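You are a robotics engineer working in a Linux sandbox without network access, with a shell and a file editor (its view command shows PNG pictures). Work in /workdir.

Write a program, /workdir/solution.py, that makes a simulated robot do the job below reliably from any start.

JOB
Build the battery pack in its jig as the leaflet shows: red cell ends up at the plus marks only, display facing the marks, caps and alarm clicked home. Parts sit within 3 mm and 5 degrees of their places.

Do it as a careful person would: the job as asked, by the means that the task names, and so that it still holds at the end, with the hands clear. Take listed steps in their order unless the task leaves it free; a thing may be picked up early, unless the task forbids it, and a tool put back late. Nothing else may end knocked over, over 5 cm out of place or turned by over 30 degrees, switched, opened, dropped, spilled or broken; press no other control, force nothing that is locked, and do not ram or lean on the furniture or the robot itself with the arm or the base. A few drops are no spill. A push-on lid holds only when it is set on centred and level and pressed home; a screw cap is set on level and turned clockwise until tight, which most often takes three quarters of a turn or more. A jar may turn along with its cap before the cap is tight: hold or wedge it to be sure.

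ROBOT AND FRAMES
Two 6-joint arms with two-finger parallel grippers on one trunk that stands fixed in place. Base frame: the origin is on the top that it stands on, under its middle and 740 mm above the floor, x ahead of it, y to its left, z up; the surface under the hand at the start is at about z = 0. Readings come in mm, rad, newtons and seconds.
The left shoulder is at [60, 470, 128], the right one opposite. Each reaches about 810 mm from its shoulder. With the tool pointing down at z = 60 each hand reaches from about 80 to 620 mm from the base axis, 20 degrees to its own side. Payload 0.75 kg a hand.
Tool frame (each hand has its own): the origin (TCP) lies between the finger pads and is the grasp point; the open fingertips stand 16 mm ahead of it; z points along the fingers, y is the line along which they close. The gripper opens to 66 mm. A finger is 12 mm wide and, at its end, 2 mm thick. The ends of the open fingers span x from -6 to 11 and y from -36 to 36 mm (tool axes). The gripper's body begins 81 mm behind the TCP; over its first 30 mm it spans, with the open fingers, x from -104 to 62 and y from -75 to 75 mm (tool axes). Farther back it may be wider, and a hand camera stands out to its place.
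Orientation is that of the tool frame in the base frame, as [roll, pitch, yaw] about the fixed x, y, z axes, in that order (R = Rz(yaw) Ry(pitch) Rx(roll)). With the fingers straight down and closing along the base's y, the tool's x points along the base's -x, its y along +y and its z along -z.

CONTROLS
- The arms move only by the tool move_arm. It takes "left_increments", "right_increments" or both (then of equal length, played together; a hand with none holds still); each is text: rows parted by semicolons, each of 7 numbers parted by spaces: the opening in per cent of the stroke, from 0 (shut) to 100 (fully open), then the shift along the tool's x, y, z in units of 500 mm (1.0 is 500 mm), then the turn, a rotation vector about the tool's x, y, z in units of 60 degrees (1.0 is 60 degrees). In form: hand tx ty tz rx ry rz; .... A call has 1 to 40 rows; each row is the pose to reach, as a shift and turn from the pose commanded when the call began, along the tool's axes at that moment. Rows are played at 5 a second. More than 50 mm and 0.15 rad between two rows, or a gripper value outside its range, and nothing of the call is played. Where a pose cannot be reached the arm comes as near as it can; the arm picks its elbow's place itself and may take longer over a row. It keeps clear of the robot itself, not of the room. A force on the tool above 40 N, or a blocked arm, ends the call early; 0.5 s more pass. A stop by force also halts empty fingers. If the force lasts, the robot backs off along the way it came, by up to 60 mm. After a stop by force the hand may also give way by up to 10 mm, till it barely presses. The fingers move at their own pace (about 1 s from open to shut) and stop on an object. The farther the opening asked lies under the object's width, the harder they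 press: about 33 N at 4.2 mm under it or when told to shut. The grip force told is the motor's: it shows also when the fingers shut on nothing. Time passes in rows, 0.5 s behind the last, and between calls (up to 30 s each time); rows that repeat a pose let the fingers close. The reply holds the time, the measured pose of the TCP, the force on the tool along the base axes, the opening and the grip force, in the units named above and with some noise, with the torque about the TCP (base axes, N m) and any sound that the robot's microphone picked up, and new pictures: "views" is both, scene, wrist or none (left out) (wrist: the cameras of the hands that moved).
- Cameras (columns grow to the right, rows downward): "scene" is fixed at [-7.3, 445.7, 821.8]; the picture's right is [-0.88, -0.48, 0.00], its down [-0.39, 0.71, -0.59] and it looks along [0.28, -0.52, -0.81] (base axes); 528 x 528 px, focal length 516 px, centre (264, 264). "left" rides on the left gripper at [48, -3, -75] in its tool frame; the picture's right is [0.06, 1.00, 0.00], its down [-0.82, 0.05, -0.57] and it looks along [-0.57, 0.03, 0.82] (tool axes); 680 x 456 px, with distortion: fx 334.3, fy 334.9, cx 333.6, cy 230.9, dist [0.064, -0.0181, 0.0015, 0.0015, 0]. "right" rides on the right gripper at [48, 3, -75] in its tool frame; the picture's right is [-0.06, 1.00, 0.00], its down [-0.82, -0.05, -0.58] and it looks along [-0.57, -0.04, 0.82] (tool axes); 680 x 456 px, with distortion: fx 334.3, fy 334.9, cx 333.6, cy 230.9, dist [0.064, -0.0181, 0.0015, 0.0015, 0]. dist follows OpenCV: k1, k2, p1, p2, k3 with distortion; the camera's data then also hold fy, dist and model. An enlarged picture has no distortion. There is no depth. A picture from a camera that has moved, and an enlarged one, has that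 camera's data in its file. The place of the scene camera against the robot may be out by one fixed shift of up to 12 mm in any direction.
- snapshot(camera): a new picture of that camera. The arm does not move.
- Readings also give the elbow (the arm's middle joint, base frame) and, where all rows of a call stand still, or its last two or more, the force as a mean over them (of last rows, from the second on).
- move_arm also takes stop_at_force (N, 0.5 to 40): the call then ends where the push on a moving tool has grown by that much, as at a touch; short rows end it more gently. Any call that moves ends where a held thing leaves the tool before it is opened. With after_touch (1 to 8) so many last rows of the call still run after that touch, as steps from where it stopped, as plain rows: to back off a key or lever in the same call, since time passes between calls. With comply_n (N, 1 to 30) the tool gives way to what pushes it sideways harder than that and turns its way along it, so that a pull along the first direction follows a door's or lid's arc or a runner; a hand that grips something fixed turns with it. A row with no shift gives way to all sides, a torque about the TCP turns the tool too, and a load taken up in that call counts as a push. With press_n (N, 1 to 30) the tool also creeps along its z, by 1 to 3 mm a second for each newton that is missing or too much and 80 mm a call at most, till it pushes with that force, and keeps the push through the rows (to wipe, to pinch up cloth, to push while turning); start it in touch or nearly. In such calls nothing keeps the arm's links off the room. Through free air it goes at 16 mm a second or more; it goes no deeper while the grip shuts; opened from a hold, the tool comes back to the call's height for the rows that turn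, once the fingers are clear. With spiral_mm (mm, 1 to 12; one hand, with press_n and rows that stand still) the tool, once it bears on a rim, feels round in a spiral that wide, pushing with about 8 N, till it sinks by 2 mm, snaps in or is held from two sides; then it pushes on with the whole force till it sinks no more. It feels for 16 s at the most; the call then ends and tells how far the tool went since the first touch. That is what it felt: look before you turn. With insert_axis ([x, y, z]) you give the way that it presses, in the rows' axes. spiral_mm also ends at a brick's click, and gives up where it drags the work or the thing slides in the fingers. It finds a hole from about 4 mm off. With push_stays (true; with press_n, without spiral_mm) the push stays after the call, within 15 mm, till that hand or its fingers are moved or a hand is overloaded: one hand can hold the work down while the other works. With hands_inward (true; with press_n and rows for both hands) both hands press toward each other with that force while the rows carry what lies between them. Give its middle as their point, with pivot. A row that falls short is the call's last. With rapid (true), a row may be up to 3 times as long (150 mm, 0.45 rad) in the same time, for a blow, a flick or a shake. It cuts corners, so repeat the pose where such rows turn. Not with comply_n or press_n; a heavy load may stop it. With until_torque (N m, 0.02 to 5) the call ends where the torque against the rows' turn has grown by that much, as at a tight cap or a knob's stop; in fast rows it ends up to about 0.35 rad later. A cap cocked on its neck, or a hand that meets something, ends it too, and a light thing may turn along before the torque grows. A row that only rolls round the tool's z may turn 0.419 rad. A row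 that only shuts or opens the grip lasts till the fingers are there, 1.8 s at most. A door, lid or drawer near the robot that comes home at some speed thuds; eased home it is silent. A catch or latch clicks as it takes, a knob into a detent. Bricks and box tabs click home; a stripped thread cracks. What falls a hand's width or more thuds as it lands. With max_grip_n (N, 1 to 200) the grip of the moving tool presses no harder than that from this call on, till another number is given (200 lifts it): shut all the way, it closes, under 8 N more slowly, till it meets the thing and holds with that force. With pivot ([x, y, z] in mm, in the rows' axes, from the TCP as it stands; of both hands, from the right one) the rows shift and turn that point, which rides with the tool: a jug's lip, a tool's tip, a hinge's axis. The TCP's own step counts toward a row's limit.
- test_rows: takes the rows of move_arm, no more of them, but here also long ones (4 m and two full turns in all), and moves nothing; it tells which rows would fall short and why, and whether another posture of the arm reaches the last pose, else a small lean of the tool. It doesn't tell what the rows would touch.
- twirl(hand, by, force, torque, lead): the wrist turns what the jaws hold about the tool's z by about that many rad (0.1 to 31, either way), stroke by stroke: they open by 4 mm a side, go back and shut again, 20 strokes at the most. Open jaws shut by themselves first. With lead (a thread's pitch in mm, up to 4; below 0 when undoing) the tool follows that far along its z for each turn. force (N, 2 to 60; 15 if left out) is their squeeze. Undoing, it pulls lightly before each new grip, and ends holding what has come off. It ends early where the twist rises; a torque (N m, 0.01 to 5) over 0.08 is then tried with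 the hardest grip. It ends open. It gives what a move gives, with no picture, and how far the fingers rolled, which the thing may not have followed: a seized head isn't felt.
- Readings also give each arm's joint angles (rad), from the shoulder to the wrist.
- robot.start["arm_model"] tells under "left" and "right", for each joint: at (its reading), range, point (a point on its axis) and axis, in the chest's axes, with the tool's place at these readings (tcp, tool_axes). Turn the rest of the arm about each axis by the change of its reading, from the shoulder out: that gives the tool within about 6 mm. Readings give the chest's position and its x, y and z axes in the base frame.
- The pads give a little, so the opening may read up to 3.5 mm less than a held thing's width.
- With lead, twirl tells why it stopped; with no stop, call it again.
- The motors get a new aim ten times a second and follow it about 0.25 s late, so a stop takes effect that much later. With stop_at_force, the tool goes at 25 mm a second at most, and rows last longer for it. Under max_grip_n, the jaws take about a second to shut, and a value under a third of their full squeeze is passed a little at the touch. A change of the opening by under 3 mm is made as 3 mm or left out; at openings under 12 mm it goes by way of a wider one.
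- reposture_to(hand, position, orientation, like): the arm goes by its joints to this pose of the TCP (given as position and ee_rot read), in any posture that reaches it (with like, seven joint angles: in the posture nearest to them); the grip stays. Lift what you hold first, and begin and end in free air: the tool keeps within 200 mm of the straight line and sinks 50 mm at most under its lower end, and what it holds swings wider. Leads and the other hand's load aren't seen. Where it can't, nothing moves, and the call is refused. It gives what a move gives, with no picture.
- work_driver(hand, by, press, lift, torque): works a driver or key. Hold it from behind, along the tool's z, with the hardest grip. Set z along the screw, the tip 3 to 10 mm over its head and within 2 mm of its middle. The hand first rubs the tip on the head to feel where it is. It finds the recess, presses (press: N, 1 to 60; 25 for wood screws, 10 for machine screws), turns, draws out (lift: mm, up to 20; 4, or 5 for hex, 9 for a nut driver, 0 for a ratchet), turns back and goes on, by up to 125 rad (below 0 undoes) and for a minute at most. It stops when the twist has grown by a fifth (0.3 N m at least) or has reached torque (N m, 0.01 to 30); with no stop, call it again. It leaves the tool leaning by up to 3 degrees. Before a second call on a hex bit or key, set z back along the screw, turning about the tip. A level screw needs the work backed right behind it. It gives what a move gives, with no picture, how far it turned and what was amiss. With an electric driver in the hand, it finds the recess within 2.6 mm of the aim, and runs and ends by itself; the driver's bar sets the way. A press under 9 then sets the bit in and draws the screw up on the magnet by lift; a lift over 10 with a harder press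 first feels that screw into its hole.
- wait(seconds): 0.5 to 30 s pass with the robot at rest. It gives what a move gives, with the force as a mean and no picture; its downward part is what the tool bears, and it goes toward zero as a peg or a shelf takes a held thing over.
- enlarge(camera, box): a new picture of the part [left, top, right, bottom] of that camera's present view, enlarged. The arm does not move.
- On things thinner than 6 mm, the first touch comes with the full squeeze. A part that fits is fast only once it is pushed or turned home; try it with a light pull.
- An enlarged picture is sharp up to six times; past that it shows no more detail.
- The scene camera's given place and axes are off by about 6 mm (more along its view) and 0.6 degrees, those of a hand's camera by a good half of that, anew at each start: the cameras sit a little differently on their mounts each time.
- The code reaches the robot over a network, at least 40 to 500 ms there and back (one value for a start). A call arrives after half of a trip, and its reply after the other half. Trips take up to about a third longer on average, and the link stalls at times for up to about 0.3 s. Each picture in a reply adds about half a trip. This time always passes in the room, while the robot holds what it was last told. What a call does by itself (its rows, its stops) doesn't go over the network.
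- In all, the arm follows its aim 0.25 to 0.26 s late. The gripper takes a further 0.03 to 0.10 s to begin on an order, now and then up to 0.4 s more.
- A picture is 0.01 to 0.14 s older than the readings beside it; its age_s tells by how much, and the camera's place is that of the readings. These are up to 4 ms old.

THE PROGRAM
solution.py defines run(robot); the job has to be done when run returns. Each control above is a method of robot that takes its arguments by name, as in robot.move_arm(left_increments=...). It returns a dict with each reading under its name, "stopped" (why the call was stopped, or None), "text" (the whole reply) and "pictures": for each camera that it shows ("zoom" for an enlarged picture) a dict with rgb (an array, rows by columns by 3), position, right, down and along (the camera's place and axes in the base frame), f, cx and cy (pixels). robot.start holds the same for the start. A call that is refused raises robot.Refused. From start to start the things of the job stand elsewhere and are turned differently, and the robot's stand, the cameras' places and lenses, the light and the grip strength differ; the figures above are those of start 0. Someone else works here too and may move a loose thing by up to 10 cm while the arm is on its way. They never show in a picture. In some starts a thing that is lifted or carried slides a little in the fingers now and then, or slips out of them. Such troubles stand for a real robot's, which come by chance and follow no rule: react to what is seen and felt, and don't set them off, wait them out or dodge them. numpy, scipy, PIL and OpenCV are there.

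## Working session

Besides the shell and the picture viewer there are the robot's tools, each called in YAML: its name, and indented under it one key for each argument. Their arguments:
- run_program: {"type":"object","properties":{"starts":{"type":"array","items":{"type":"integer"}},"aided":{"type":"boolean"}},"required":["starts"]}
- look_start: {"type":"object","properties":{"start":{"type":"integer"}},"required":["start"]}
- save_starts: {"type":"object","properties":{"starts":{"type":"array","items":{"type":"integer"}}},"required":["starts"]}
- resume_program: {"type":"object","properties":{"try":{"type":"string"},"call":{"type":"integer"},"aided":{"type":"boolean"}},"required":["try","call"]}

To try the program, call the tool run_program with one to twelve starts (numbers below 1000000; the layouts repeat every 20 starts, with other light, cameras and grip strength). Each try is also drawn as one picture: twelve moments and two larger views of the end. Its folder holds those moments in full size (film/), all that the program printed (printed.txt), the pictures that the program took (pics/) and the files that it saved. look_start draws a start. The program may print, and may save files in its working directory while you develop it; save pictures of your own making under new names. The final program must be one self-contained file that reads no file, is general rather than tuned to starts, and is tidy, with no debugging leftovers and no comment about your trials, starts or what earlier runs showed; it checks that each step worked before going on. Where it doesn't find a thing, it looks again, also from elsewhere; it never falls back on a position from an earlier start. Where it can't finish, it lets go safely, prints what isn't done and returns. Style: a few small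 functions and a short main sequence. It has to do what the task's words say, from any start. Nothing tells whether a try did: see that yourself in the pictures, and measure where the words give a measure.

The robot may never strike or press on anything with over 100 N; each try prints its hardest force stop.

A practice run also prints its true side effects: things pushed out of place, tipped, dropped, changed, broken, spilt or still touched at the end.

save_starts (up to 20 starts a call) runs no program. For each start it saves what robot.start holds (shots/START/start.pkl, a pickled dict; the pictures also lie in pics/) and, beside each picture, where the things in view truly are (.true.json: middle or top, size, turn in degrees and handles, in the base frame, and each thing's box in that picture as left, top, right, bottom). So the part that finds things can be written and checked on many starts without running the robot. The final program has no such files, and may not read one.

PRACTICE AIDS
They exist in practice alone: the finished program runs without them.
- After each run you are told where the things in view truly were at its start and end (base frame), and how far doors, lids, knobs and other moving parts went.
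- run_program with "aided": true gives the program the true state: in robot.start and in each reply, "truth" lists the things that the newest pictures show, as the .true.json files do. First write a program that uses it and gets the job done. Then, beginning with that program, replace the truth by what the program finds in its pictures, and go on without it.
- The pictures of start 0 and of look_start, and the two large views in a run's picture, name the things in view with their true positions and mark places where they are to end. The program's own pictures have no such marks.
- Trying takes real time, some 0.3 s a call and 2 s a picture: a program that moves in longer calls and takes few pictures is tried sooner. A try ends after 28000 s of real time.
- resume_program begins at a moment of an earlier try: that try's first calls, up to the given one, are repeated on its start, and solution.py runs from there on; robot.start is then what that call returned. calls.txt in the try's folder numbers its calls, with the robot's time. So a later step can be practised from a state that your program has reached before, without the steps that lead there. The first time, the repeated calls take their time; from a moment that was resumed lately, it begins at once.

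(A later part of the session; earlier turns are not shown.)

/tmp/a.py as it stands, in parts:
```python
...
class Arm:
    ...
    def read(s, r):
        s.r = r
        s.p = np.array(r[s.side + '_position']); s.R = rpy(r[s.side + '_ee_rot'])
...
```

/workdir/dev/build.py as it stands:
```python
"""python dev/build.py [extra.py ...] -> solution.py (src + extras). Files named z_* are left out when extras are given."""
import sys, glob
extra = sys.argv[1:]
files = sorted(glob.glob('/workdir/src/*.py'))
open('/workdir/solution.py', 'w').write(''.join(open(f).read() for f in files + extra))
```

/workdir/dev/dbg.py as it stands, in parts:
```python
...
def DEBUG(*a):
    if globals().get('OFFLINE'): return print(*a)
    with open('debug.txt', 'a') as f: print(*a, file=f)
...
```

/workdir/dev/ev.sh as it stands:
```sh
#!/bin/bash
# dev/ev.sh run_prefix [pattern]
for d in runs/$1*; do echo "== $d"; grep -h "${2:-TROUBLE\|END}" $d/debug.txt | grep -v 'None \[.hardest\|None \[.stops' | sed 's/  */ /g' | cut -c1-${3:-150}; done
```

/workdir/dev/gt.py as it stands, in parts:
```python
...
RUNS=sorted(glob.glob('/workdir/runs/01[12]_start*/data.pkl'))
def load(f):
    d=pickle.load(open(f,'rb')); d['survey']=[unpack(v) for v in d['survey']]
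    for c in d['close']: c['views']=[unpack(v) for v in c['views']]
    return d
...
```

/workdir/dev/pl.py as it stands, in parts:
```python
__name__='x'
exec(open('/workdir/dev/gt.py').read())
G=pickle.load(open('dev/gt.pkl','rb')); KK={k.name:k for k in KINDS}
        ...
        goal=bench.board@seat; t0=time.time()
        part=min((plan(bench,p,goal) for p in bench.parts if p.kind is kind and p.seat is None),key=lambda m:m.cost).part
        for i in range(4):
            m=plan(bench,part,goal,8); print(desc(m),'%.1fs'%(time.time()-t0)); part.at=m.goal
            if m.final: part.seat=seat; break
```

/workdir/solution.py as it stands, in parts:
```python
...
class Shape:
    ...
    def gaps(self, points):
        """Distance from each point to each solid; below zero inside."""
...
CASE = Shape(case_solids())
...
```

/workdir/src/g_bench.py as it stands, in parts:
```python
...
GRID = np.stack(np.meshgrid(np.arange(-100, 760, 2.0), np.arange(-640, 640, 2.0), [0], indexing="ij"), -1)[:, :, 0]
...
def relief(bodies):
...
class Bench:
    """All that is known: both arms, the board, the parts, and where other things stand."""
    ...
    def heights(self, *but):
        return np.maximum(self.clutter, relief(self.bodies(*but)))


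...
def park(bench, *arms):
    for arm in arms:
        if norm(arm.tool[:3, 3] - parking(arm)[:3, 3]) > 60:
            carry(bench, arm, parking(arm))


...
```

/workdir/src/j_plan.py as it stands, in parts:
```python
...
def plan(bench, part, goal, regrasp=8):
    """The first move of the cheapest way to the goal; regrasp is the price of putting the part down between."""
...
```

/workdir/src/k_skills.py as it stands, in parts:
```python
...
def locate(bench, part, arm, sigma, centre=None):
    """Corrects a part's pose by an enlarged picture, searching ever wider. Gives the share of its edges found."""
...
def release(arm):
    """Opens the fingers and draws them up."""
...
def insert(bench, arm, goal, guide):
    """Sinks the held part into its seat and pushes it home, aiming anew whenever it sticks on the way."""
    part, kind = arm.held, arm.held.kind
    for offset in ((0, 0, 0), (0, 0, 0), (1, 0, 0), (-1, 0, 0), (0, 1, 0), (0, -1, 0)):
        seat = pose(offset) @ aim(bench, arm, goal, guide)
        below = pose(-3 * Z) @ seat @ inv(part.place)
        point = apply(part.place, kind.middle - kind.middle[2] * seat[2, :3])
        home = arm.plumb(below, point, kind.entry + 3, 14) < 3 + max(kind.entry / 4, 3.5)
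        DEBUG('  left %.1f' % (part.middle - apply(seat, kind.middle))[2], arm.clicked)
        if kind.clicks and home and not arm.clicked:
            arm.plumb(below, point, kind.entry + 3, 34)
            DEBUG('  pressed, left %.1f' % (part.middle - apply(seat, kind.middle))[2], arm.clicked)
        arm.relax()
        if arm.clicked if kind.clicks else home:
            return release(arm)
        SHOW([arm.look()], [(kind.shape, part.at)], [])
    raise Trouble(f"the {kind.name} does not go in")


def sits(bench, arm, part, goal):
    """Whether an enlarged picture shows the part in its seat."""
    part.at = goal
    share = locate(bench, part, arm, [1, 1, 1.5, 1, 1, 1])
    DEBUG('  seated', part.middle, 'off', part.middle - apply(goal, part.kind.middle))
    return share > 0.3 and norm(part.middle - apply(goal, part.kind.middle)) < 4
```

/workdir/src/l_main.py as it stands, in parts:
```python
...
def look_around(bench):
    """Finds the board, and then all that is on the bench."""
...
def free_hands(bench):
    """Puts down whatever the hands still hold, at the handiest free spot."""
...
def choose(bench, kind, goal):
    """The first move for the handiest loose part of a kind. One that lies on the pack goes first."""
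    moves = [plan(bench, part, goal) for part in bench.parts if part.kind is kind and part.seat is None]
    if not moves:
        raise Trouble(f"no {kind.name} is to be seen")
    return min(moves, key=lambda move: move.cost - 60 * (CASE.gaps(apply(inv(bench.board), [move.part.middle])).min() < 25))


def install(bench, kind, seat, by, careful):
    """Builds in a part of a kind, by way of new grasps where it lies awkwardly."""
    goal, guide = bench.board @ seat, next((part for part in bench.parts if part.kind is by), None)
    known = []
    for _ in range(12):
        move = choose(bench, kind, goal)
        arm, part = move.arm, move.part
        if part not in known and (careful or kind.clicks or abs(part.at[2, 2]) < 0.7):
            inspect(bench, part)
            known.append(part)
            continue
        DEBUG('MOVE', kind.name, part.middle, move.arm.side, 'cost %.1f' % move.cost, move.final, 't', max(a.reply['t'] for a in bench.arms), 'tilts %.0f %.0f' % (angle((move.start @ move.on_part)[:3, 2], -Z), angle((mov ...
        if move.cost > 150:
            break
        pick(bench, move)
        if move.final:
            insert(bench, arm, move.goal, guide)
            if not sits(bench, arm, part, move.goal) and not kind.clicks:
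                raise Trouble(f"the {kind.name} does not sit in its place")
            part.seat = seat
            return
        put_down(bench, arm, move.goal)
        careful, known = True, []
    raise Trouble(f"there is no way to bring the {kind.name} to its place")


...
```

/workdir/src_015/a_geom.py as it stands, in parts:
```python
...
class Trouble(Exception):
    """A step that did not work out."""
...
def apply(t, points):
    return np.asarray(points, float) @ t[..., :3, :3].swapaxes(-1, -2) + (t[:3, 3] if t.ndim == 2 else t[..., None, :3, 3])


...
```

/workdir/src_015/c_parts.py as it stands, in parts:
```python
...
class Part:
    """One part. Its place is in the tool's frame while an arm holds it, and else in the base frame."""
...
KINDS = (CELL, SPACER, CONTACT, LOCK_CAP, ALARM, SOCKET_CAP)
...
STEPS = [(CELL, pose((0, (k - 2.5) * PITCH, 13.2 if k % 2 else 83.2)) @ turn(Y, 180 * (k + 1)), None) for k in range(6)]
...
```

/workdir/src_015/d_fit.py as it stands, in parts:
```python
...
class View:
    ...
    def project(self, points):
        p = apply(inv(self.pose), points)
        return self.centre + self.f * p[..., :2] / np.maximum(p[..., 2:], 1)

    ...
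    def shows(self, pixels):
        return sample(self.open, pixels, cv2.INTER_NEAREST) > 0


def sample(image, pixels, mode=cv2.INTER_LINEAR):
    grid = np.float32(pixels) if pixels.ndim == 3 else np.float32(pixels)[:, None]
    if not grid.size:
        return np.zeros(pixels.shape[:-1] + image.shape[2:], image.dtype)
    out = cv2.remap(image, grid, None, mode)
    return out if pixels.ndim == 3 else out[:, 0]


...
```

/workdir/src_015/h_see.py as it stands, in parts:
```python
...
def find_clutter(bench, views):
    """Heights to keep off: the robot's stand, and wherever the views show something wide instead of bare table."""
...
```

```bash
cd /workdir && python - <<'E'
def sub(f, a, b):
    s = open('/workdir/' + f).read(); assert s.count(a) == 1, (f, a, s.count(a)); open('/workdir/' + f, 'w').write(s.replace(a, b))
sub('src/k_skills.py', '''        if arm.clicked if kind.clicks else home:
            return release(arm)
''', '''        if arm.clicked or home and not kind.clicks:
            return
''')
sub('src/k_skills.py', '''    part.at = goal
    share = locate(bench, part, arm, [1, 1, 1.5, 1, 1, 1])
    DEBUG('  seated', part.middle, 'off', part.middle - apply(goal, part.kind.middle))
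    return share > 0.3 and norm(part.middle - apply(goal, part.kind.middle)) < 4
''', '''    part.at = goal
    share, off = locate(bench, part, arm, [1, 1, 1.5, 1, 1, 1]), part.middle - apply(goal, part.kind.middle)
    DEBUG('  seated', part.middle, 'off', off)
    part.at = goal
    return share > 0.3 and norm(off) < 4
''')
sub('src/l_main.py', '''            insert(bench, arm, move.goal, guide)
            if not sits(bench, arm, part, move.goal) and not kind.clicks:
                raise Trouble(f"the {kind.name} does not sit in its place")
            part.seat = seat
            return
''', '''            insert(bench, arm, move.goal, guide)
            part.seat = seat
            release(arm)
            if not sits(bench, arm, part, move.goal) and not kind.clicks:
                part.seat = None
                raise Trouble(f"the {kind.name} does not sit in its place")
            return
''')
s = open('/workdir/src/l_main.py').read()
s = s[:s.index('def run')] + '''def steps_left(bench):
    return [(kind, seat, by) for kind, seat, by in STEPS if not any(part.seat is seat for part in bench.parts)]


def run(robot):
    bench, troubles, in_doubt = Bench(robot), 0, True
    while steps_left(bench) and troubles < 6:
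        try:
            if in_doubt:
                free_hands(bench)
                look_around(bench)
            install(bench, *steps_left(bench)[0], troubles > 0)
            in_doubt, troubles = False, 0
        except (Trouble, robot.Refused) as trouble:
            print(f"Trying again: {trouble}.")
            DEBUG('TROUBLE', trouble)
            in_doubt, troubles = True, troubles + 1
    try:
        free_hands(bench)
        park(bench, *bench.arms)
    except (Trouble, robot.Refused) as trouble:
        print(f"The hands could not be cleared: {trouble}.")
    left = [kind.name for kind, _, _ in steps_left(bench)]
    print(f"Not built in: {', '.join(left)}." if left else "The pack is built.")
'''
open('/workdir/src/l_main.py', 'w').write(s)
sub('dev/pl.py', "        part=min((plan(bench,p,goal) for p in bench.parts if p.kind is kind and p.seat is None),key=lambda m:m.cost).part\n", "")
sub('dev/pl.py', "m=plan(bench,part,goal,8); print", "m=choose(bench,kind,goal); part=m.part; print")
sub('dev/pl.py', "part.at=m.goal\n", "part.at=m.goal\n")
E
python - <<'E'
import glob; print(list(enumerate(sorted(glob.glob('/workdir/runs/01[12]_start*/data.pkl')))))
E
cd /workdir; (python dev/pl.py 0 1 2 3 4 > /tmp/pl_a.txt 2>&1 &) ; python dev/pl.py 5 6 7 8 9 10 > /tmp/pl_b.txt 2>&1; sleep 20; cat /tmp/pl_a.txt /tmp/pl_b.txt | awk '/runs/ || /PUT/ || /Error/ || /line/ {print; next} {for(i=1;i<=NF;i++) if($i=="cost" && $(i+1)>9) print}' | cut -c1-190
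```

```text
[(0, '/workdir/runs/011_start2/data.pkl'), (1, '/workdir/runs/011_start4/data.pkl'), (2, '/workdir/runs/012_start10/data.pkl'), (3, '/workdir/runs/012_start13/data.pkl'), (4, '/workdir/runs/012_start21/data.pkl'), (5, '/workdir/runs/012_start3/data.pkl'), (6, '/workdir/runs/012_start32/data.pkl'), (7, '/workdir/runs/012_start39/data.pkl'), (8, '/workdir/runs/012_start47/data.pkl'), (9, '/workdir/runs/012_start54/data.pkl'), (10, '/workdir/runs/012_start69/data.pkl')]
/workdir/runs/011_start2/data.pkl
contact board [187 -65  13] right cost   9.1 w13 tip [ 0.  36.5  7.1] pick tilt 25 (0.0 s0.0) place tilt 20 (0.2 s0.2)  0.3s
alarm         [ 321 -183   16] right cost  14.7 w38 tip [-1.   0.  17.9] pick tilt 49 (4.0 s0.0) place tilt 40 (0.0 s0.0)  0.4s
socket cap    [ 113 -200    7] right cost  18.3 w21 tip [4. 0. 9.] pick tilt  1 (0.2 s0.0) place tilt  0 (0.3 s0.0) PUT [ 136. -182.    7.] t90 4.1s
socket cap    [ 128 -182    7] right cost   9.3 w21 tip [-1.1  0.   8. ] pick tilt 40 (0.4 s0.0) place tilt 50 (0.0 s0.0)  4.5s
/workdir/runs/011_start4/data.pkl
cell          [318 289  11] left  cost  22.7 w21 tip [ 6.6  0.  14.4] pick tilt 17 (0.0 s0.0) place tilt 20 (0.4 s0.0) PUT [175. 184.  11.] t90 4.4s
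cell          [140 184  11] left  cost  13.6 w21 tip [-3.1  0.  55.4] pick tilt 40 (0.0 s0.0) place tilt 50 (0.0 s0.0) PUT [408. 190.   9.] t0 9.0s
/workdir/runs/012_start10/data.pkl
contact board [350 -60  27] left  cost  10.6 w13 tip [ 0.  35.5  7.1] pick tilt 25 (4.0 s0.0) place tilt 20 (0.0 s0.0)  0.3s
lock cap      [174 -51   8] right cost  32.6 w16 tip [-3.1  0.   9.8] pick tilt 50 (6.7 s2.7) place tilt 40 (4.0 s0.0) PUT [ 119. -214.    8.] t90 3.9s
alarm         [ 250 -114   17] right cost  17.5 w38 tip [-3.1  0.  16.4] pick tilt 38 (2.1 s0.2) place tilt 50 (1.4 s0.5) PUT [142. -98.   0.] t0 2.8s
/workdir/runs/012_start13/data.pkl
alarm         [ 262 -201   18] right cost  19.8 w38 tip [-3.1  0.  16.4] pick tilt 39 (4.0 s0.0) place tilt 50 (0.9 s0.0) PUT [ 124. -180.    0.] t0 2.8s
/workdir/runs/012_start21/data.pkl
spacer        [ 323 -307   16] right cost 109.0 w28 tip [  0.  -25.    4.5] pick tilt 23 (99.8 s0.0) place tilt  0 (0.0 s0.0)  0.5s
alarm         [ 283 -187   15] right cost  20.0 w38 tip [ 0.4  0.  15.9] pick tilt 50 (4.0 s0.0) place tilt 40 (0.4 s0.4)  2.7s
socket cap    [ 146 -253    6] right cost  18.8 w21 tip [-4.  0.  9.] pick tilt  0 (0.6 s0.0) place tilt  0 (0.3 s0.0) PUT [ 144. -186.    7.] t90 3.8s
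socket cap    [ 136 -186    7] right cost   9.3 w21 tip [-1.1  0.   8. ] pick tilt 40 (0.4 s0.0) place tilt 50 (0.0 s0.0)  4.1s
/workdir/runs/012_start3/data.pkl
alarm         [ 304 -199   16] right cost  15.8 w38 tip [ 1.1  0.  18. ] pick tilt 39 (4.0 s0.0) place tilt 50 (0.0 s0.0)  0.4s
/workdir/runs/012_start32/data.pkl
contact board [ 292 -359   13] right cost  82.2 w13 tip [ 0.  35.7  7. ] pick tilt 17 (75.0 s0.0) place tilt 10 (0.0 s0.0)  0.3s
alarm         [ 306 -191   16] right cost  14.5 w38 tip [-1.   0.  17.9] pick tilt 50 (4.0 s0.0) place tilt 40 (0.0 s0.0)  0.2s
socket cap    [ 103 -201    7] right cost  13.7 w21 tip [-1.1  0.   8. ] pick tilt 43 (0.5 s0.0) place tilt 50 (4.0 s0.0)  0.3s
/workdir/runs/012_start39/data.pkl
alarm         [ 310 -229   16] right cost  19.5 w38 tip [-1.5  0.  13.6] pick tilt 50 (4.0 s0.0) place tilt 40 (0.3 s0.3)  2.3s
socket cap    [ 151 -285    8] right cost  18.9 w21 tip [3.9 0.  9.7] pick tilt 10 (0.3 s0.0) place tilt 10 (0.5 s0.0) PUT [ 132. -184.    7.] t90 3.5s
socket cap    [ 124 -184    7] right cost   9.3 w21 tip [-1.1  0.   8. ] pick tilt 40 (0.4 s0.0) place tilt 50 (0.0 s0.0)  3.8s
/workdir/runs/012_start47/data.pkl
alarm         [ 259 -168   18] right cost  13.9 w38 tip [-2.6  0.  15.9] pick tilt 50 (4.0 s0.0) place tilt 40 (0.1 s0.1)  0.3s
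socket cap    [ 243 -233   18] right cost  12.7 w21 tip [-2.6  0.   5.9] pick tilt 49 (5.2 s1.2) place tilt 40 (0.3 s0.0)  0.3s
/workdir/runs/012_start54/data.pkl
socket cap    [ 200 -260    9] right cost  28.8 w16 tip [-1.5 -0.3  8.4] pick tilt 16 (4.0 s0.0) place tilt 10 (0.0 s0.0) PUT [ 136. -186.    7.] t90 4.0s
socket cap    [ 128 -186    7] right cost   9.3 w21 tip [-1.1  0.   8. ] pick tilt 40 (0.4 s0.0) place tilt 50 (0.0 s0.0)  4.3s
/workdir/runs/012_start69/data.pkl
alarm         [ 307 -246   18] right cost  27.8 w38 tip [-4.  0. 19.] pick tilt  0 (0.2 s0.0) place tilt  0 (0.3 s0.0) PUT [ 127. -182.    7.] t90 2.9s
alarm         [ 112 -182    7] right cost  17.8 w38 tip [-1.1  0.  18. ] pick tilt 40 (1.2 s0.0) place tilt 50 (0.5 s0.0) PUT [ 112. -182.    0.] t0 5.7s
socket cap    [  27 -264    9] right cost  20.9 w21 tip [3.9 0.  9.7] pick tilt 10 (0.0 s0.0) place tilt 10 (0.5 s0.0) PUT [ 120. -182.    7.] t90 4.1s
socket cap    [ 112 -182    7] right cost  11.7 w21 tip [-1.   0.   7.9] pick tilt 50 (3.6 s0.0) place tilt 40 (0.0 s0.0)  4.4s
```

```bash
cd /workdir && cat > /tmp/cl.py <<'E'
__name__='x'
exec(open('/workdir/dev/gt.py').read())
G=pickle.load(open('dev/gt.pkl','rb')); KK={k.name:k for k in KINDS}
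class B(Bench):
    def __init__(s,d): s.board,s.parts,s.clutter=d['board'],[],relief([])
ims=[]
for f in [RUNS[4],RUNS[6]]:
    d=load(f); bench=B(d); bench.clutter=find_clutter(bench,d['survey'])
    bench.parts=[Part(KK[g[0]],g[1]) for g in G[f]]
    h=bench.heights()
    im=cv2.applyColorMap(np.uint8(np.clip(h*2,0,255)),cv2.COLORMAP_JET)
    tot=0;n=0
    st=[]
    for v in d['survey']:
        px=v.project(GRID); c=sample(v.soft,px); c[~v.shows(px)]=np.nan; st.append(c)
    med=np.nan_to_num(np.nanmedian(st,0))[...,::-1].astype(np.uint8)
    crop=np.s_[60:330,40:330]
    ims.append(np.hstack([cv2.resize(x[crop][::-1,::-1],None,fx=1.7,fy=1.7) for x in (med,im)]))
cv2.imwrite('/tmp/cl.png',np.vstack(ims))
E
python /tmp/cl.py 2>&1 | tail -3
```

```text
/tmp/cl.py:16: RuntimeWarning: All-NaN slice encountered
  med=np.nan_to_num(np.nanmedian(st,0))[...,::-1].astype(np.uint8)
```

View /tmp/cl.png

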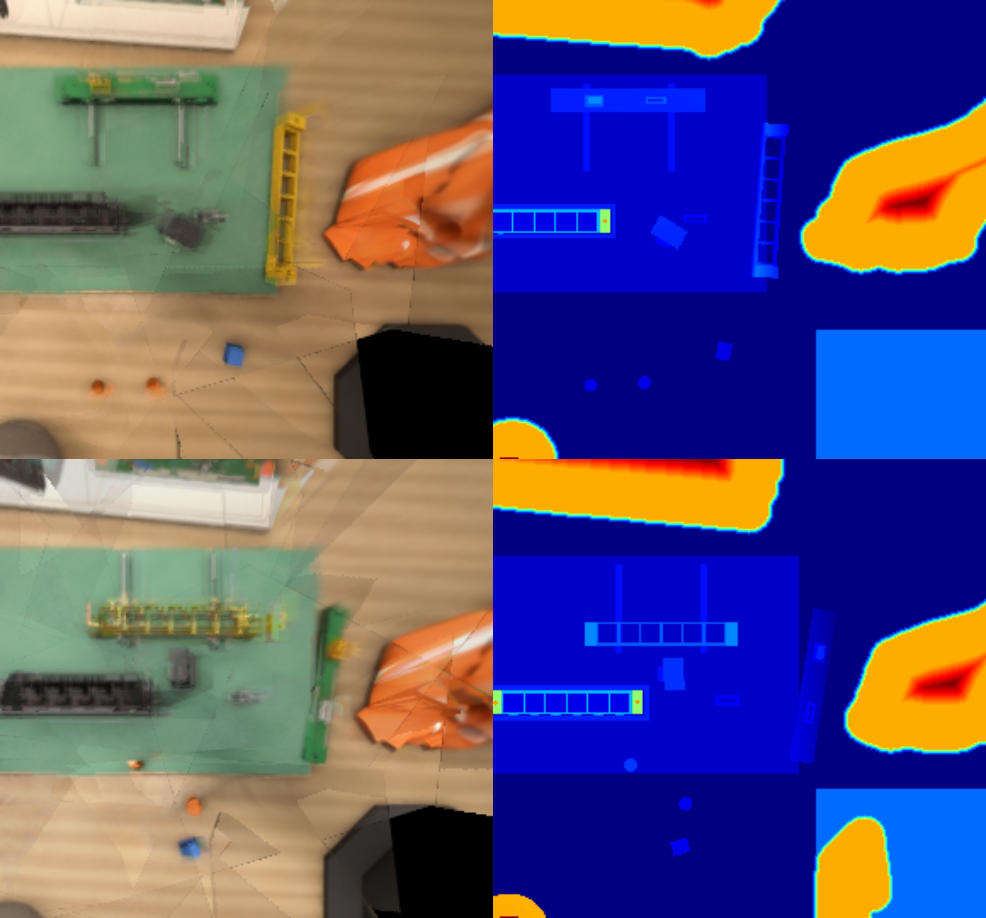

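```bash
cd /workdir && python - <<'E'
def sub(f, a, b):
    s = open('/workdir/' + f).read(); assert s.count(a) == 1, (f, a, s.count(a)); open('/workdir/' + f, 'w').write(s.replace(a, b))
sub('src/l_main.py', "    return min(moves, key=lambda move: move.cost - 60 * (CASE.gaps(apply(inv(bench.board), [move.part.middle])).min() < 25))\n",
"    on_pack = [(np.abs(apply(inv(bench.board), move.part.middle)) < (20, 95, 200)).all() for move in moves]\n    return moves[np.argmin([move.cost for move in moves] - 60 * np.array(on_pack))]\n")
sub('src/l_main.py', "move.cost > 150", "move.cost > 200")
E
python dev/pl.py 2 2>&1 | tail -4 | cut -c1-150; python dev/build.py dev/dbg.py && python -m pyflakes solution.py 2>&1 | head
```

```text
lock cap      [ 112 -214    8] right cost   8.5 w16 tip [-3.1  0.   4.7] pick tilt 40 (0.6 s0.0) place tilt 50 (0.8 s0.0)  4.9s
alarm         [ 250 -114   17] right cost  17.5 w38 tip [-3.1  0.  16.4] pick tilt 38 (2.1 s0.2) place tilt 50 (1.4 s0.5) PUT [142. -98.   0.] t0 3.1s
alarm         [142 -98  15] right cost   0.0 w12 tip [ 0.  0. 14.] pick tilt  0 (0.0 s0.0) place tilt  0 (0.0 s0.0)  3.4s
socket cap    [ 150 -169    8] right cost   8.9 w21 tip [-3.1  0.   6.4] pick tilt 39 (1.2 s0.0) place tilt 50 (0.4 s0.0)  0.5s
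python3.13: No module named pyflakes
```

run_program:
  starts: [101,112,104,108,110,113,107,109]
  aided: true

```text
start 101: the program ran to its end; ended at 1767 s after 1322 calls; force stops 0; side effects: none; picture: runs/016_start101/film.png
truly, at the start (base frame, mm): battery cell middle [298.0, 274.0, 35.0], turned 23.0 degrees; battery cell middle [265.0, 117.0, 44.0], turned -65.0 degrees; battery cell middle [427.0, 174.0, 44.0], turned -16.0 degrees; battery cell middle [265.0, 162.0, 44.0], turned -15.0 degrees; battery cell middle [389.0, 146.0, 44.0], turned -94.0 degrees; battery cell middle [325.0, 207.0, 44.0], turned 35.0 degrees; cell spacer middle [307.0, -304.0, 15.0], turned 176.0 degrees; contact board middle [423.0, -137.0, 27.0], turned -90.0 degrees; lock cap middle [91.0, -157.0, 7.0], turned -120.0 degrees; lock cap middle [88.0, -92.0, 7.0], turned 106.0 degrees; socket cap middle [128.0, -249.0, 7.0], turned -11.0 degrees; voltage alarm middle [265.0, -183.0, 16.0], turned 59.0 degrees; cell case middle [282.0, -25.0, 52.0], turned -90.0 degrees; green project board middle [327.0, -25.0, 12.0], turned -90.0 degrees; battery pack leaflet middle [589.0, -48.0, 133.0], turned -94.0 degrees; blue club t-shirt middle [342.0, 426.0, 39.0], its own corners (two of the hem, then the upper outer ends) [[347.0, 507.0, 6.0], [365.0, 431.0, 5.0], [244.0, 410.0, 5.0], [415.0, 487.0, 7.0]], the middle of its top edge [289.0, 334.0, 6.0], 17% lying open
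truly, at the end (base frame, mm): battery cell middle [283.0, 38.0, 48.0], turned 48.0 degrees; battery cell middle [283.0, -37.0, 48.0], turned -55.0 degrees; battery cell middle [283.0, -12.0, 48.0], turned -117.0 degrees; battery cell middle [282.0, 13.0, 48.0], turned -113.0 degrees; battery cell middle [283.0, -62.0, 48.0], turned -6.0 degrees; battery cell middle [283.0, -87.0, 48.0], turned -83.0 degrees; cell spacer middle [283.0, -24.0, 75.0], turned 90.0 degrees; contact board middle [283.0, -24.0, 92.0], turned -90.0 degrees; lock cap middle [283.0, 59.0, 94.0], turned 127.0 degrees; lock cap middle [283.0, -108.0, 94.0], turned 39.0 degrees; socket cap middle [283.0, 16.0, 102.0], turned 90.0 degrees; voltage alarm middle [283.0, -56.0, 102.0], turned -90.0 degrees; blue club t-shirt middle [342.0, 426.0, 39.0], its own corners (two of the hem, then the upper outer ends) [[347.0, 507.0, 6.0], [365.0, 431.0, 5.0], [244.0, 410.0, 5.0], [415.0, 487.0, 7.0]], the middle of its top edge [289.0, 334.0, 6.0], 17% lying open; shirt tub middle [332.0, 435.0, 43.0], turned 180.0 degrees; landing pad middle [307.0, -463.0, 24.0], its own corners [[316.0, -469.0, 1.0], [233.0, -375.0, 10.0], [296.0, -412.0, 90.0], [411.0, -577.0, 1.0]], 19% lying open; cell case middle [283.0, -24.0, 52.0], turned -90.0 degrees
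The pack is built.

start 112: the program ran to its end; ended at 1702 s after 1282 calls; force stops 0; side effects: none; picture: runs/016_start112/film.png
truly, at the start (base frame, mm): battery cell middle [154.0, 154.0, 35.0], turned 153.0 degrees; battery cell middle [265.0, 67.0, 44.0], turned -65.0 degrees; battery cell middle [393.0, 99.0, 44.0], turned -73.0 degrees; battery cell middle [265.0, 112.0, 44.0], turned -15.0 degrees; battery cell middle [394.0, 60.0, 44.0], turned 97.0 degrees; battery cell middle [325.0, 157.0, 44.0], turned 35.0 degrees; cell spacer middle [363.0, -187.0, 26.0], turned -90.0 degrees; contact board middle [301.0, -367.0, 14.0], turned 171.0 degrees; lock cap middle [209.0, -152.0, 16.0], turned -19.0 degrees; lock cap middle [163.0, -216.0, 7.0], turned -14.0 degrees; socket cap middle [113.0, -210.0, 7.0], turned -73.0 degrees; voltage alarm middle [315.0, -199.0, 16.0], turned 3.0 degrees; cell case middle [282.0, -75.0, 52.0], turned -90.0 degrees; green project board middle [327.0, -75.0, 12.0], turned -90.0 degrees; blue club t-shirt middle [342.0, 376.0, 39.0], its own corners (two of the hem, then the upper outer ends) [[347.0, 457.0, 6.0], [365.0, 381.0, 5.0], [244.0, 360.0, 5.0], [415.0, 437.0, 7.0]], the middle of its top edge [289.0, 284.0, 6.0], 17% lying open; shirt tub middle [332.0, 385.0, 43.0], turned 180.0 degrees
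truly, at the end (base frame, mm): battery cell middle [282.0, -112.0, 48.0], turned 114.0 degrees; battery cell middle [283.0, -137.0, 48.0], turned 173.0 degrees; battery cell middle [283.0, -62.0, 48.0], turned -20.0 degrees; battery cell middle [283.0, -87.0, 48.0], turned -96.0 degrees; battery cell middle [282.0, -12.0, 48.0], turned 54.0 degrees; battery cell middle [282.0, -37.0, 48.0], turned 112.0 degrees; cell spacer middle [282.0, -75.0, 75.0], turned -90.0 degrees; contact board middle [282.0, -75.0, 92.0], turned -90.0 degrees; lock cap middle [282.0, -158.0, 94.0], turned 66.0 degrees; lock cap middle [282.0, 9.0, 94.0], turned 89.0 degrees; socket cap middle [282.0, -35.0, 102.0], turned 90.0 degrees; voltage alarm middle [282.0, -107.0, 102.0], turned -90.0 degrees; blue club t-shirt middle [342.0, 376.0, 39.0], its own corners (two of the hem, then the upper outer ends) [[347.0, 457.0, 6.0], [365.0, 381.0, 5.0], [244.0, 360.0, 5.0], [415.0, 437.0, 7.0]], the middle of its top edge [289.0, 284.0, 6.0], 17% lying open; shirt tub middle [332.0, 385.0, 43.0], turned 180.0 degrees; landing pad middle [307.0, -513.0, 24.0], its own corners [[316.0, -519.0, 1.0], [233.0, -425.0, 10.0], [296.0, -462.0, 90.0], [411.0, -627.0, 1.0]], 19% lying open; cell case middle [282.0, -74.0, 52.0], turned -90.0 degrees
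Trying again: the socket cap is not where it was.
The pack is built.

start 104: the program ran to its end; ended at 1593 s after 781 calls; force stops 0; side effects: none; picture: runs/016_start104/film.png
truly, at the start (base frame, mm): battery cell middle [302.0, 286.0, 10.0], turned 0.0 degrees; battery cell middle [265.0, 117.0, 44.0], turned -65.0 degrees; battery cell middle [427.0, 152.0, 44.0], turned -140.0 degrees; battery cell middle [265.0, 162.0, 44.0], turned -15.0 degrees; battery cell middle [405.0, 67.0, 44.0], turned -178.0 degrees; battery cell middle [325.0, 207.0, 44.0], turned 35.0 degrees; cell spacer middle [136.0, -144.0, 8.0], turned -122.0 degrees; contact board middle [392.0, -61.0, 25.0], turned -63.0 degrees; lock cap middle [244.0, -82.0, 16.0], turned -3.0 degrees; lock cap middle [252.0, -151.0, 16.0], turned 99.0 degrees; socket cap middle [137.0, -298.0, 7.0], turned 70.0 degrees; voltage alarm middle [285.0, -215.0, 25.0], turned -90.0 degrees; cell case middle [282.0, -25.0, 52.0], turned -90.0 degrees; green project board middle [327.0, -25.0, 12.0], turned -90.0 degrees; battery pack leaflet middle [592.0, -34.0, 133.0], turned -95.0 degrees; blue club t-shirt middle [342.0, 428.0, 39.0], its own corners (two of the hem, then the upper outer ends) [[347.0, 509.0, 6.0], [365.0, 433.0, 5.0], [244.0, 412.0, 5.0], [415.0, 488.0, 7.0]], the middle of its top edge [289.0, 336.0, 6.0], 17% lying open
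truly, at the end (base frame, mm): battery cell middle [302.0, 286.0, 10.0], turned 0.0 degrees; battery cell middle [282.0, -38.0, 48.0], turned -63.0 degrees; battery cell middle [282.0, -62.0, 48.0], turned -133.0 degrees; battery cell middle [283.0, 12.0, 48.0], turned -17.0 degrees; battery cell middle [282.0, -13.0, 48.0], turned 152.0 degrees; battery cell middle [282.0, -88.0, 48.0], turned -101.0 degrees; cell spacer middle [136.0, -144.0, 8.0], turned -122.0 degrees; contact board middle [392.0, -61.0, 25.0], turned -63.0 degrees; lock cap middle [244.0, -82.0, 16.0], turned -3.0 degrees; lock cap middle [252.0, -151.0, 16.0], turned 99.0 degrees; socket cap middle [137.0, -298.0, 7.0], turned 70.0 degrees; voltage alarm middle [285.0, -215.0, 25.0], turned -90.0 degrees; blue club t-shirt middle [342.0, 428.0, 39.0], its own corners (two of the hem, then the upper outer ends) [[347.0, 509.0, 6.0], [365.0, 433.0, 5.0], [244.0, 412.0, 5.0], [415.0, 488.0, 7.0]], the middle of its top edge [289.0, 336.0, 6.0], 17% lying open; shirt tub middle [332.0, 437.0, 43.0], turned 180.0 degrees; landing pad middle [307.0, -463.0, 24.0], its own corners [[316.0, -469.0, 1.0], [233.0, -375.0, 10.0], [296.0, -412.0, 90.0], [411.0, -577.0, 1.0]], 19% lying open; cell case middle [282.0, -25.0, 52.0], turned -90.0 degrees
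Trying again: the cell is not where it was.
Trying again: the cell is not where it was.
Trying again: the cell is not where it was.
Trying again: the cell is not where it was.
Trying again: the cell is not where it was.
Trying again: the cell is not where it was.
Not built in: cell, spacer, contact board, lock cap, lock cap, alarm, socket cap.

start 108: the program ran to its end; ended at 1930 s after 1305 calls; force stops 0; side effects: none; picture: runs/016_start108/film.png
truly, at the start (base frame, mm): battery cell middle [143.0, 247.0, 10.0], turned -96.0 degrees; battery cell middle [265.0, 117.0, 44.0], turned -65.0 degrees; battery cell middle [325.0, 162.0, 44.0], turned -40.0 degrees; battery cell middle [265.0, 162.0, 44.0], turned -15.0 degrees; battery cell middle [358.0, 107.0, 44.0], turned 87.0 degrees; battery cell middle [325.0, 207.0, 44.0], turned 35.0 degrees; cell spacer middle [164.0, 58.0, 8.0], turned 102.0 degrees; contact board middle [423.0, -137.0, 27.0], turned -90.0 degrees; lock cap middle [140.0, -122.0, 7.0], turned -120.0 degrees; lock cap middle [217.0, -128.0, 16.0], turned -25.0 degrees; socket cap middle [175.0, -234.0, 7.0], turned -96.0 degrees; voltage alarm middle [267.0, -192.0, 16.0], turned 44.0 degrees; cell case middle [282.0, -25.0, 52.0], turned -90.0 degrees; green project board middle [327.0, -25.0, 12.0], turned -90.0 degrees; blue club t-shirt middle [342.0, 426.0, 39.0], its own corners (two of the hem, then the upper outer ends) [[347.0, 507.0, 6.0], [365.0, 431.0, 5.0], [244.0, 410.0, 5.0], [415.0, 487.0, 7.0]], the middle of its top edge [289.0, 334.0, 6.0], 17% lying open; shirt tub middle [332.0, 435.0, 43.0], turned 180.0 degrees
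truly, at the end (base frame, mm): battery cell middle [283.0, 37.0, 48.0], turned -8.0 degrees; battery cell middle [283.0, -87.0, 48.0], turned 167.0 degrees; battery cell middle [283.0, -62.0, 48.0], turned 161.0 degrees; battery cell middle [283.0, -37.0, 48.0], turned -112.0 degrees; battery cell middle [283.0, -12.0, 48.0], turned 33.0 degrees; battery cell middle [283.0, 12.0, 48.0], turned -116.0 degrees; cell spacer middle [283.0, -25.0, 75.0], turned 90.0 degrees; contact board middle [283.0, -24.0, 92.0], turned -90.0 degrees; lock cap middle [283.0, 59.0, 94.0], turned 13.0 degrees; lock cap middle [283.0, -108.0, 94.0], turned 55.0 degrees; socket cap middle [283.0, 16.0, 102.0], turned 90.0 degrees; voltage alarm middle [283.0, -56.0, 102.0], turned -89.0 degrees; blue club t-shirt middle [342.0, 426.0, 39.0], its own corners (two of the hem, then the upper outer ends) [[347.0, 507.0, 6.0], [365.0, 431.0, 5.0], [244.0, 410.0, 5.0], [415.0, 487.0, 7.0]], the middle of its top edge [289.0, 334.0, 6.0], 17% lying open; shirt tub middle [332.0, 435.0, 43.0], turned 180.0 degrees; landing pad middle [307.0, -463.0, 24.0], its own corners [[316.0, -469.0, 1.0], [233.0, -375.0, 10.0], [296.0, -412.0, 90.0], [411.0, -577.0, 1.0]], 19% lying open; cell case middle [283.0, -25.0, 52.0], turned -90.0 degrees
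Trying again: the fingers missed the contact board.
The pack is built.

start 110: the program ran to its end; ended at 2074 s after 1301 calls; force stops 0; side effects: none; picture: runs/016_start110/film.png
truly, at the start (base frame, mm): battery cell middle [206.0, 217.0, 44.0], turned 25.0 degrees; battery cell middle [265.0, 117.0, 44.0], turned -65.0 degrees; battery cell middle [325.0, 162.0, 44.0], turned -40.0 degrees; battery cell middle [265.0, 162.0, 44.0], turned -15.0 degrees; battery cell middle [325.0, 117.0, 44.0], turned 10.0 degrees; battery cell middle [325.0, 207.0, 44.0], turned 35.0 degrees; cell spacer middle [398.0, 130.0, 17.0], turned 97.0 degrees; contact board middle [347.0, -71.0, 26.0], turned -103.0 degrees; lock cap middle [171.0, -58.0, 7.0], turned 138.0 degrees; lock cap middle [210.0, -140.0, 16.0], turned -85.0 degrees; socket cap middle [145.0, -177.0, 7.0], turned 38.0 degrees; voltage alarm middle [246.0, -123.0, 16.0], turned -73.0 degrees; cell case middle [282.0, -25.0, 52.0], turned -90.0 degrees; green project board middle [327.0, -25.0, 12.0], turned -90.0 degrees; battery pack leaflet middle [565.0, -5.0, 133.0], turned -90.0 degrees; blue club t-shirt middle [342.0, 426.0, 39.0], its own corners (two of the hem, then the upper outer ends) [[346.0, 507.0, 6.0], [365.0, 431.0, 5.0], [243.0, 410.0, 5.0], [415.0, 487.0, 7.0]], the middle of its top edge [289.0, 334.0, 6.0], 17% lying open
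truly, at the end (base frame, mm): battery cell middle [283.0, 37.0, 48.0], turned 34.0 degrees; battery cell middle [283.0, -37.0, 48.0], turned -40.0 degrees; battery cell middle [283.0, -62.0, 48.0], turned 22.0 degrees; battery cell middle [282.0, 12.0, 48.0], turned -120.0 degrees; battery cell middle [283.0, -12.0, 48.0], turned 44.0 degrees; battery cell middle [283.0, -88.0, 48.0], turned 53.0 degrees; cell spacer middle [283.0, -25.0, 75.0], turned 90.0 degrees; contact board middle [283.0, -25.0, 92.0], turned -90.0 degrees; lock cap middle [283.0, -108.0, 94.0], turned 6.0 degrees; lock cap middle [282.0, 59.0, 94.0], turned 18.0 degrees; socket cap middle [283.0, 15.0, 102.0], turned 91.0 degrees; voltage alarm middle [283.0, -57.0, 102.0], turned -90.0 degrees; blue club t-shirt middle [342.0, 426.0, 39.0], its own corners (two of the hem, then the upper outer ends) [[346.0, 507.0, 6.0], [365.0, 431.0, 5.0], [243.0, 410.0, 5.0], [415.0, 487.0, 7.0]], the middle of its top edge [289.0, 334.0, 6.0], 17% lying open; shirt tub middle [332.0, 435.0, 43.0], turned -180.0 degrees; landing pad middle [308.0, -463.0, 24.0], its own corners [[316.0, -469.0, 1.0], [233.0, -375.0, 10.0], [296.0, -412.0, 90.0], [411.0, -577.0, 1.0]], 19% lying open; cell case middle [282.0, -25.0, 52.0], turned -90.0 degrees
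The pack is built.

start 113: the program ran to its end; ended at 2295 s after 1449 calls; force stops 1, the hardest at 40 N; side effects: none; picture: runs/016_start113/film.png
truly, at the start (base frame, mm): battery cell middle [143.0, 281.0, 35.0], turned -43.0 degrees; battery cell middle [265.0, 117.0, 44.0], turned -65.0 degrees; battery cell middle [325.0, 162.0, 44.0], turned -40.0 degrees; battery cell middle [265.0, 162.0, 44.0], turned -15.0 degrees; battery cell middle [325.0, 117.0, 44.0], turned 10.0 degrees; battery cell middle [325.0, 207.0, 44.0], turned 35.0 degrees; cell spacer middle [374.0, -195.0, 26.0], turned -92.0 degrees; contact board middle [423.0, -137.0, 27.0], turned -90.0 degrees; lock cap middle [105.0, -25.0, 7.0], turned -85.0 degrees; lock cap middle [187.0, -189.0, 8.0], turned 83.0 degrees; socket cap middle [205.0, -274.0, 16.0], turned -173.0 degrees; voltage alarm middle [256.0, -210.0, 16.0], turned 90.0 degrees; cell case middle [282.0, -25.0, 52.0], turned -90.0 degrees; green project board middle [327.0, -25.0, 12.0], turned -90.0 degrees; blue club t-shirt middle [342.0, 426.0, 39.0], its own corners (two of the hem, then the upper outer ends) [[346.0, 507.0, 6.0], [365.0, 431.0, 5.0], [243.0, 410.0, 5.0], [415.0, 487.0, 7.0]], the middle of its top edge [289.0, 334.0, 6.0], 17% lying open; battery pack leaflet middle [594.0, -21.0, 133.0], turned -89.0 degrees
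truly, at the end (base frame, mm): battery cell middle [282.0, 37.0, 48.0], turned 163.0 degrees; battery cell middle [282.0, -37.0, 48.0], turned -42.0 degrees; battery cell middle [282.0, -62.0, 48.0], turned 5.0 degrees; battery cell middle [282.0, 12.0, 48.0], turned -79.0 degrees; battery cell middle [282.0, -13.0, 48.0], turned 102.0 degrees; battery cell middle [282.0, -87.0, 48.0], turned 76.0 degrees; cell spacer middle [282.0, -25.0, 75.0], turned -90.0 degrees; contact board middle [281.0, -25.0, 92.0], turned -90.0 degrees; lock cap middle [105.0, -25.0, 7.0], turned -85.0 degrees; lock cap middle [282.0, 59.0, 94.0], turned -156.0 degrees; socket cap middle [205.0, -274.0, 16.0], turned -173.0 degrees; voltage alarm middle [256.0, -210.0, 16.0], turned 90.0 degrees; blue club t-shirt middle [342.0, 426.0, 39.0], its own corners (two of the hem, then the upper outer ends) [[346.0, 507.0, 6.0], [365.0, 431.0, 5.0], [243.0, 410.0, 5.0], [415.0, 487.0, 7.0]], the middle of its top edge [289.0, 334.0, 6.0], 17% lying open; landing pad middle [308.0, -463.0, 24.0], its own corners [[316.0, -469.0, 1.0], [233.0, -375.0, 10.0], [296.0, -412.0, 90.0], [411.0, -577.0, 1.0]], 19% lying open; shirt tub middle [332.0, 435.0, 43.0], turned -180.0 degrees; cell case middle [282.0, -25.0, 52.0], turned -90.0 degrees
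Trying again: the fingers missed the contact board.
Trying again: the right arm was stopped (stopped in row 2 (right hand): the force on the tool passed its limit at 40 N (the readings are from after the stop); the commanded pose is now the measured one).
Trying again: the lock cap cannot be made out.
Trying again: the lock cap cannot be made out.
Trying again: the lock cap cannot be made out.
Trying again: the lock cap cannot be made out.
Trying again: the lock cap cannot be made out.
Trying again: the lock cap cannot be made out.
Not built in: lock cap, alarm, socket cap.

start 107: the program ran to its end; ended at 1774 s after 1127 calls; force stops 0; side effects: none; picture: runs/016_start107/film.png
truly, at the start (base frame, mm): battery cell middle [80.0, 246.0, 35.0], turned -116.0 degrees; battery cell middle [265.0, 117.0, 44.0], turned -65.0 degrees; battery cell middle [325.0, 162.0, 44.0], turned -40.0 degrees; battery cell middle [265.0, 162.0, 44.0], turned -15.0 degrees; battery cell middle [312.0, 91.0, 44.0], turned 16.0 degrees; battery cell middle [325.0, 207.0, 44.0], turned 35.0 degrees; cell spacer middle [384.0, 110.0, 17.0], turned -97.0 degrees; contact board middle [423.0, -137.0, 27.0], turned -90.0 degrees; lock cap middle [42.0, -67.0, 7.0], turned 71.0 degrees; lock cap middle [65.0, -196.0, 7.0], turned -137.0 degrees; socket cap middle [257.0, -246.0, 16.0], turned -70.0 degrees; voltage alarm middle [274.0, -181.0, 16.0], turned 26.0 degrees; cell case middle [282.0, -25.0, 52.0], turned -90.0 degrees; green project board middle [327.0, -25.0, 12.0], turned -90.0 degrees; blue club t-shirt middle [342.0, 426.0, 39.0], its own corners (two of the hem, then the upper outer ends) [[346.0, 507.0, 6.0], [365.0, 431.0, 5.0],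 [243.0, 410.0, 5.0], [415.0, 487.0, 7.0]], the middle of its top edge [289.0, 334.0, 6.0], 17% lying open; shirt tub middle [332.0, 435.0, 43.0], turned -180.0 degrees
truly, at the end (base frame, mm): battery cell middle [282.0, 12.0, 48.0], turned 57.0 degrees; battery cell middle [282.0, -13.0, 48.0], turned -6.0 degrees; battery cell middle [282.0, -38.0, 48.0], turned -23.0 degrees; battery cell middle [282.0, -63.0, 48.0], turned 74.0 degrees; battery cell middle [283.0, -88.0, 48.0], turned 71.0 degrees; cell spacer middle [283.0, -26.0, 75.0], turned 90.0 degrees; contact board middle [282.0, -26.0, 92.0], turned -90.0 degrees; lock cap middle [282.0, 58.0, 94.0], turned 20.0 degrees; lock cap middle [282.0, -109.0, 94.0], turned -128.0 degrees; socket cap middle [282.0, 14.0, 102.0], turned 91.0 degrees; voltage alarm middle [282.0, -58.0, 102.0], turned -90.0 degrees; blue club t-shirt middle [342.0, 426.0, 39.0], its own corners (two of the hem, then the upper outer ends) [[346.0, 507.0, 6.0], [365.0, 431.0, 5.0], [243.0, 410.0, 5.0], [415.0, 487.0, 7.0]], the middle of its top edge [289.0, 334.0, 6.0], 17% lying open; landing pad middle [308.0, -463.0, 24.0], its own corners [[316.0, -469.0, 1.0], [233.0, -375.0, 10.0], [296.0, -412.0, 90.0], [411.0, -577.0, 1.0]], 19% lying open; shirt tub middle [332.0, 435.0, 43.0], turned -180.0 degrees; cell case middle [282.0, -25.0, 52.0], turned -90.0 degrees; green project board middle [327.0, -25.0, 12.0], turned -90.0 degrees
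The pack is built.

start 109: the program ran to its end; ended at 1989 s after 1296 calls; force stops 0; side effects: none; picture: runs/016_start109/film.png
truly, at the start (base frame, mm): battery cell middle [134.0, 56.0, 35.0], turned 102.0 degrees; battery cell middle [265.0, 117.0, 44.0], turned -65.0 degrees; battery cell middle [325.0, 162.0, 44.0], turned -40.0 degrees; battery cell middle [265.0, 162.0, 44.0], turned -15.0 degrees; battery cell middle [360.0, 105.0, 44.0], turned 121.0 degrees; battery cell middle [325.0, 207.0, 44.0], turned 35.0 degrees; cell spacer middle [132.0, -145.0, 8.0], turned 57.0 degrees; contact board middle [385.0, -24.0, 23.0], turned -80.0 degrees; lock cap middle [252.0, -182.0, 16.0], turned -73.0 degrees; lock cap middle [257.0, -229.0, 16.0], turned -147.0 degrees; socket cap middle [33.0, -264.0, 7.0], turned 13.0 degrees; voltage alarm middle [316.0, -247.0, 16.0], turned -73.0 degrees; cell case middle [282.0, -25.0, 52.0], turned -90.0 degrees; green project board middle [327.0, -25.0, 12.0], turned -90.0 degrees; battery pack leaflet middle [571.0, -29.0, 133.0], turned -91.0 degrees; landing pad middle [307.0, -463.0, 24.0], its own corners [[316.0, -469.0, 1.0], [233.0, -375.0, 10.0], [296.0, -412.0, 90.0], [411.0, -577.0, 1.0]], 19% lying open
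truly, at the end (base frame, mm): battery cell middle [282.0, -63.0, 48.0], turned -89.0 degrees; battery cell middle [282.0, -88.0, 48.0], turned 177.0 degrees; battery cell middle [283.0, 38.0, 48.0], turned -100.0 degrees; battery cell middle [282.0, -38.0, 48.0], turned 13.0 degrees; battery cell middle [283.0, -12.0, 48.0], turned 118.0 degrees; battery cell middle [282.0, 12.0, 48.0], turned 165.0 degrees; cell spacer middle [282.0, -25.0, 75.0], turned 90.0 degrees; contact board middle [282.0, -25.0, 92.0], turned -90.0 degrees; lock cap middle [282.0, 58.0, 94.0], turned -100.0 degrees; lock cap middle [282.0, -109.0, 94.0], turned -94.0 degrees; socket cap middle [33.0, -264.0, 7.0], turned 13.0 degrees; voltage alarm middle [123.0, -173.0, 15.0], turned 90.0 degrees; blue club t-shirt middle [342.0, 426.0, 39.0], its own corners (two of the hem, then the upper outer ends) [[347.0, 507.0, 6.0], [365.0, 431.0, 5.0], [244.0, 410.0, 5.0], [415.0, 487.0, 7.0]], the middle of its top edge [289.0, 334.0, 6.0], 17% lying open; shirt tub middle [332.0, 435.0, 43.0], turned 180.0 degrees; landing pad middle [307.0, -463.0, 24.0], its own corners [[316.0, -469.0, 1.0], [233.0, -375.0, 10.0], [296.0, -412.0, 90.0], [411.0, -577.0, 1.0]], 19% lying open; cell case middle [282.0, -25.0, 52.0], turned -90.0 degrees
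Trying again: the alarm cannot be made out.
Trying again: the alarm cannot be made out.
Trying again: the alarm cannot be made out.
Trying again: the alarm cannot be made out.
Trying again: the alarm cannot be made out.
Trying again: the alarm cannot be made out.
Not built in: alarm, socket cap.
```

```bash
cd /workdir; dev/ev.sh 016 'END' | paste - - ; grep -v "step \[" runs/016_start104/debug.txt | awk '/TROUBLE/{c++} c<2' | tail -50 | cut -c1-150 | grep -v sight
```

```text
== runs/016_start101	END real 1179 cpu 174
== runs/016_start104	END real 1129 cpu 251
== runs/016_start107	END real 1181 cpu 154
== runs/016_start108	END real 1267 cpu 191
== runs/016_start109	END real 1318 cpu 259
== runs/016_start110	END real 1295 cpu 178
== runs/016_start112	END real 1160 cpu 179
== runs/016_start113	END real 1504 cpu 279
  seated [270.98 -12.11  48.33] off [ 0.22 -0.23  0.13]
MOVE cell [253.96 163.99  45.19] left cost 0.8 True t 624.2 tilts 9 10 width 21 cpu 93
  refit share 0.57 [ 0.49 -1.13 -0.85 -1.34 -0.02  0.  ] wide 4
  [show 17]
  looks [0.29 0.16] [0.29 0.22]
  gripped 19.9 of 21.0 [ 0.71 -0.4  -0.02  0.34  0.17  0.49]
  refit share 0.76 [-0.2   0.1   0.11  0.46 -0.18 -0.06] wide 1
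  [show 18]
  aim share 0.59 [-0.    0.49  0.  ]
  [show 19]
  left -0.1 False
  refit share 0.75 [ 1.37 -0.2   0.48 -0.29 -0.01 -0.  ] wide 1
  [show 20]
  seated [272.18  12.92  48.68] off [ 1.37 -0.2   0.48]
cell [288.12 288.16  19.47] total 0.44 quality 0.80
MOVE cell [288.12 288.16  19.47] left cost 23.1 False t 754.9 tilts 17 0 width 21 cpu 109
  refit share 0.76 [  3.05  -2.15  -9.07 -16.21   0.07  -6.26] wide 4
  [show 21]
  looks [0.33 0.23] [0.37 0.34]
TROUBLE the cell is not where it was
cell [289.16 289.82  17.65] total 0.44 quality 0.79
spacer [ 124.09 -143.56    9.08] total 0.53 quality 0.85
contact board [380.99 -59.75  23.33] total 0.60 quality 0.63
lock cap [ 240.82 -150.14   16.31] total 1.42 quality 0.91
lock cap [232.56 -80.72  18.07] total 1.18 quality 0.94
alarm [ 274.44 -215.19   24.59] total 0.51 quality 0.65
socket cap [ 124.59 -298.19    6.23] total 0.45 quality 0.87
cell [288.41 287.95  19.75] total 0.44 quality 0.78
MOVE cell [288.41 287.95  19.75] left cost 23.3 False t 916.5 tilts 17 0 width 21 cpu 138
  refit share 0.74 [  2.9   -2.14  -9.31 -15.95   0.08  -8.31] wide 4
  [show 22]
  looks [0.26 0.16] [0.31 0.29]
```

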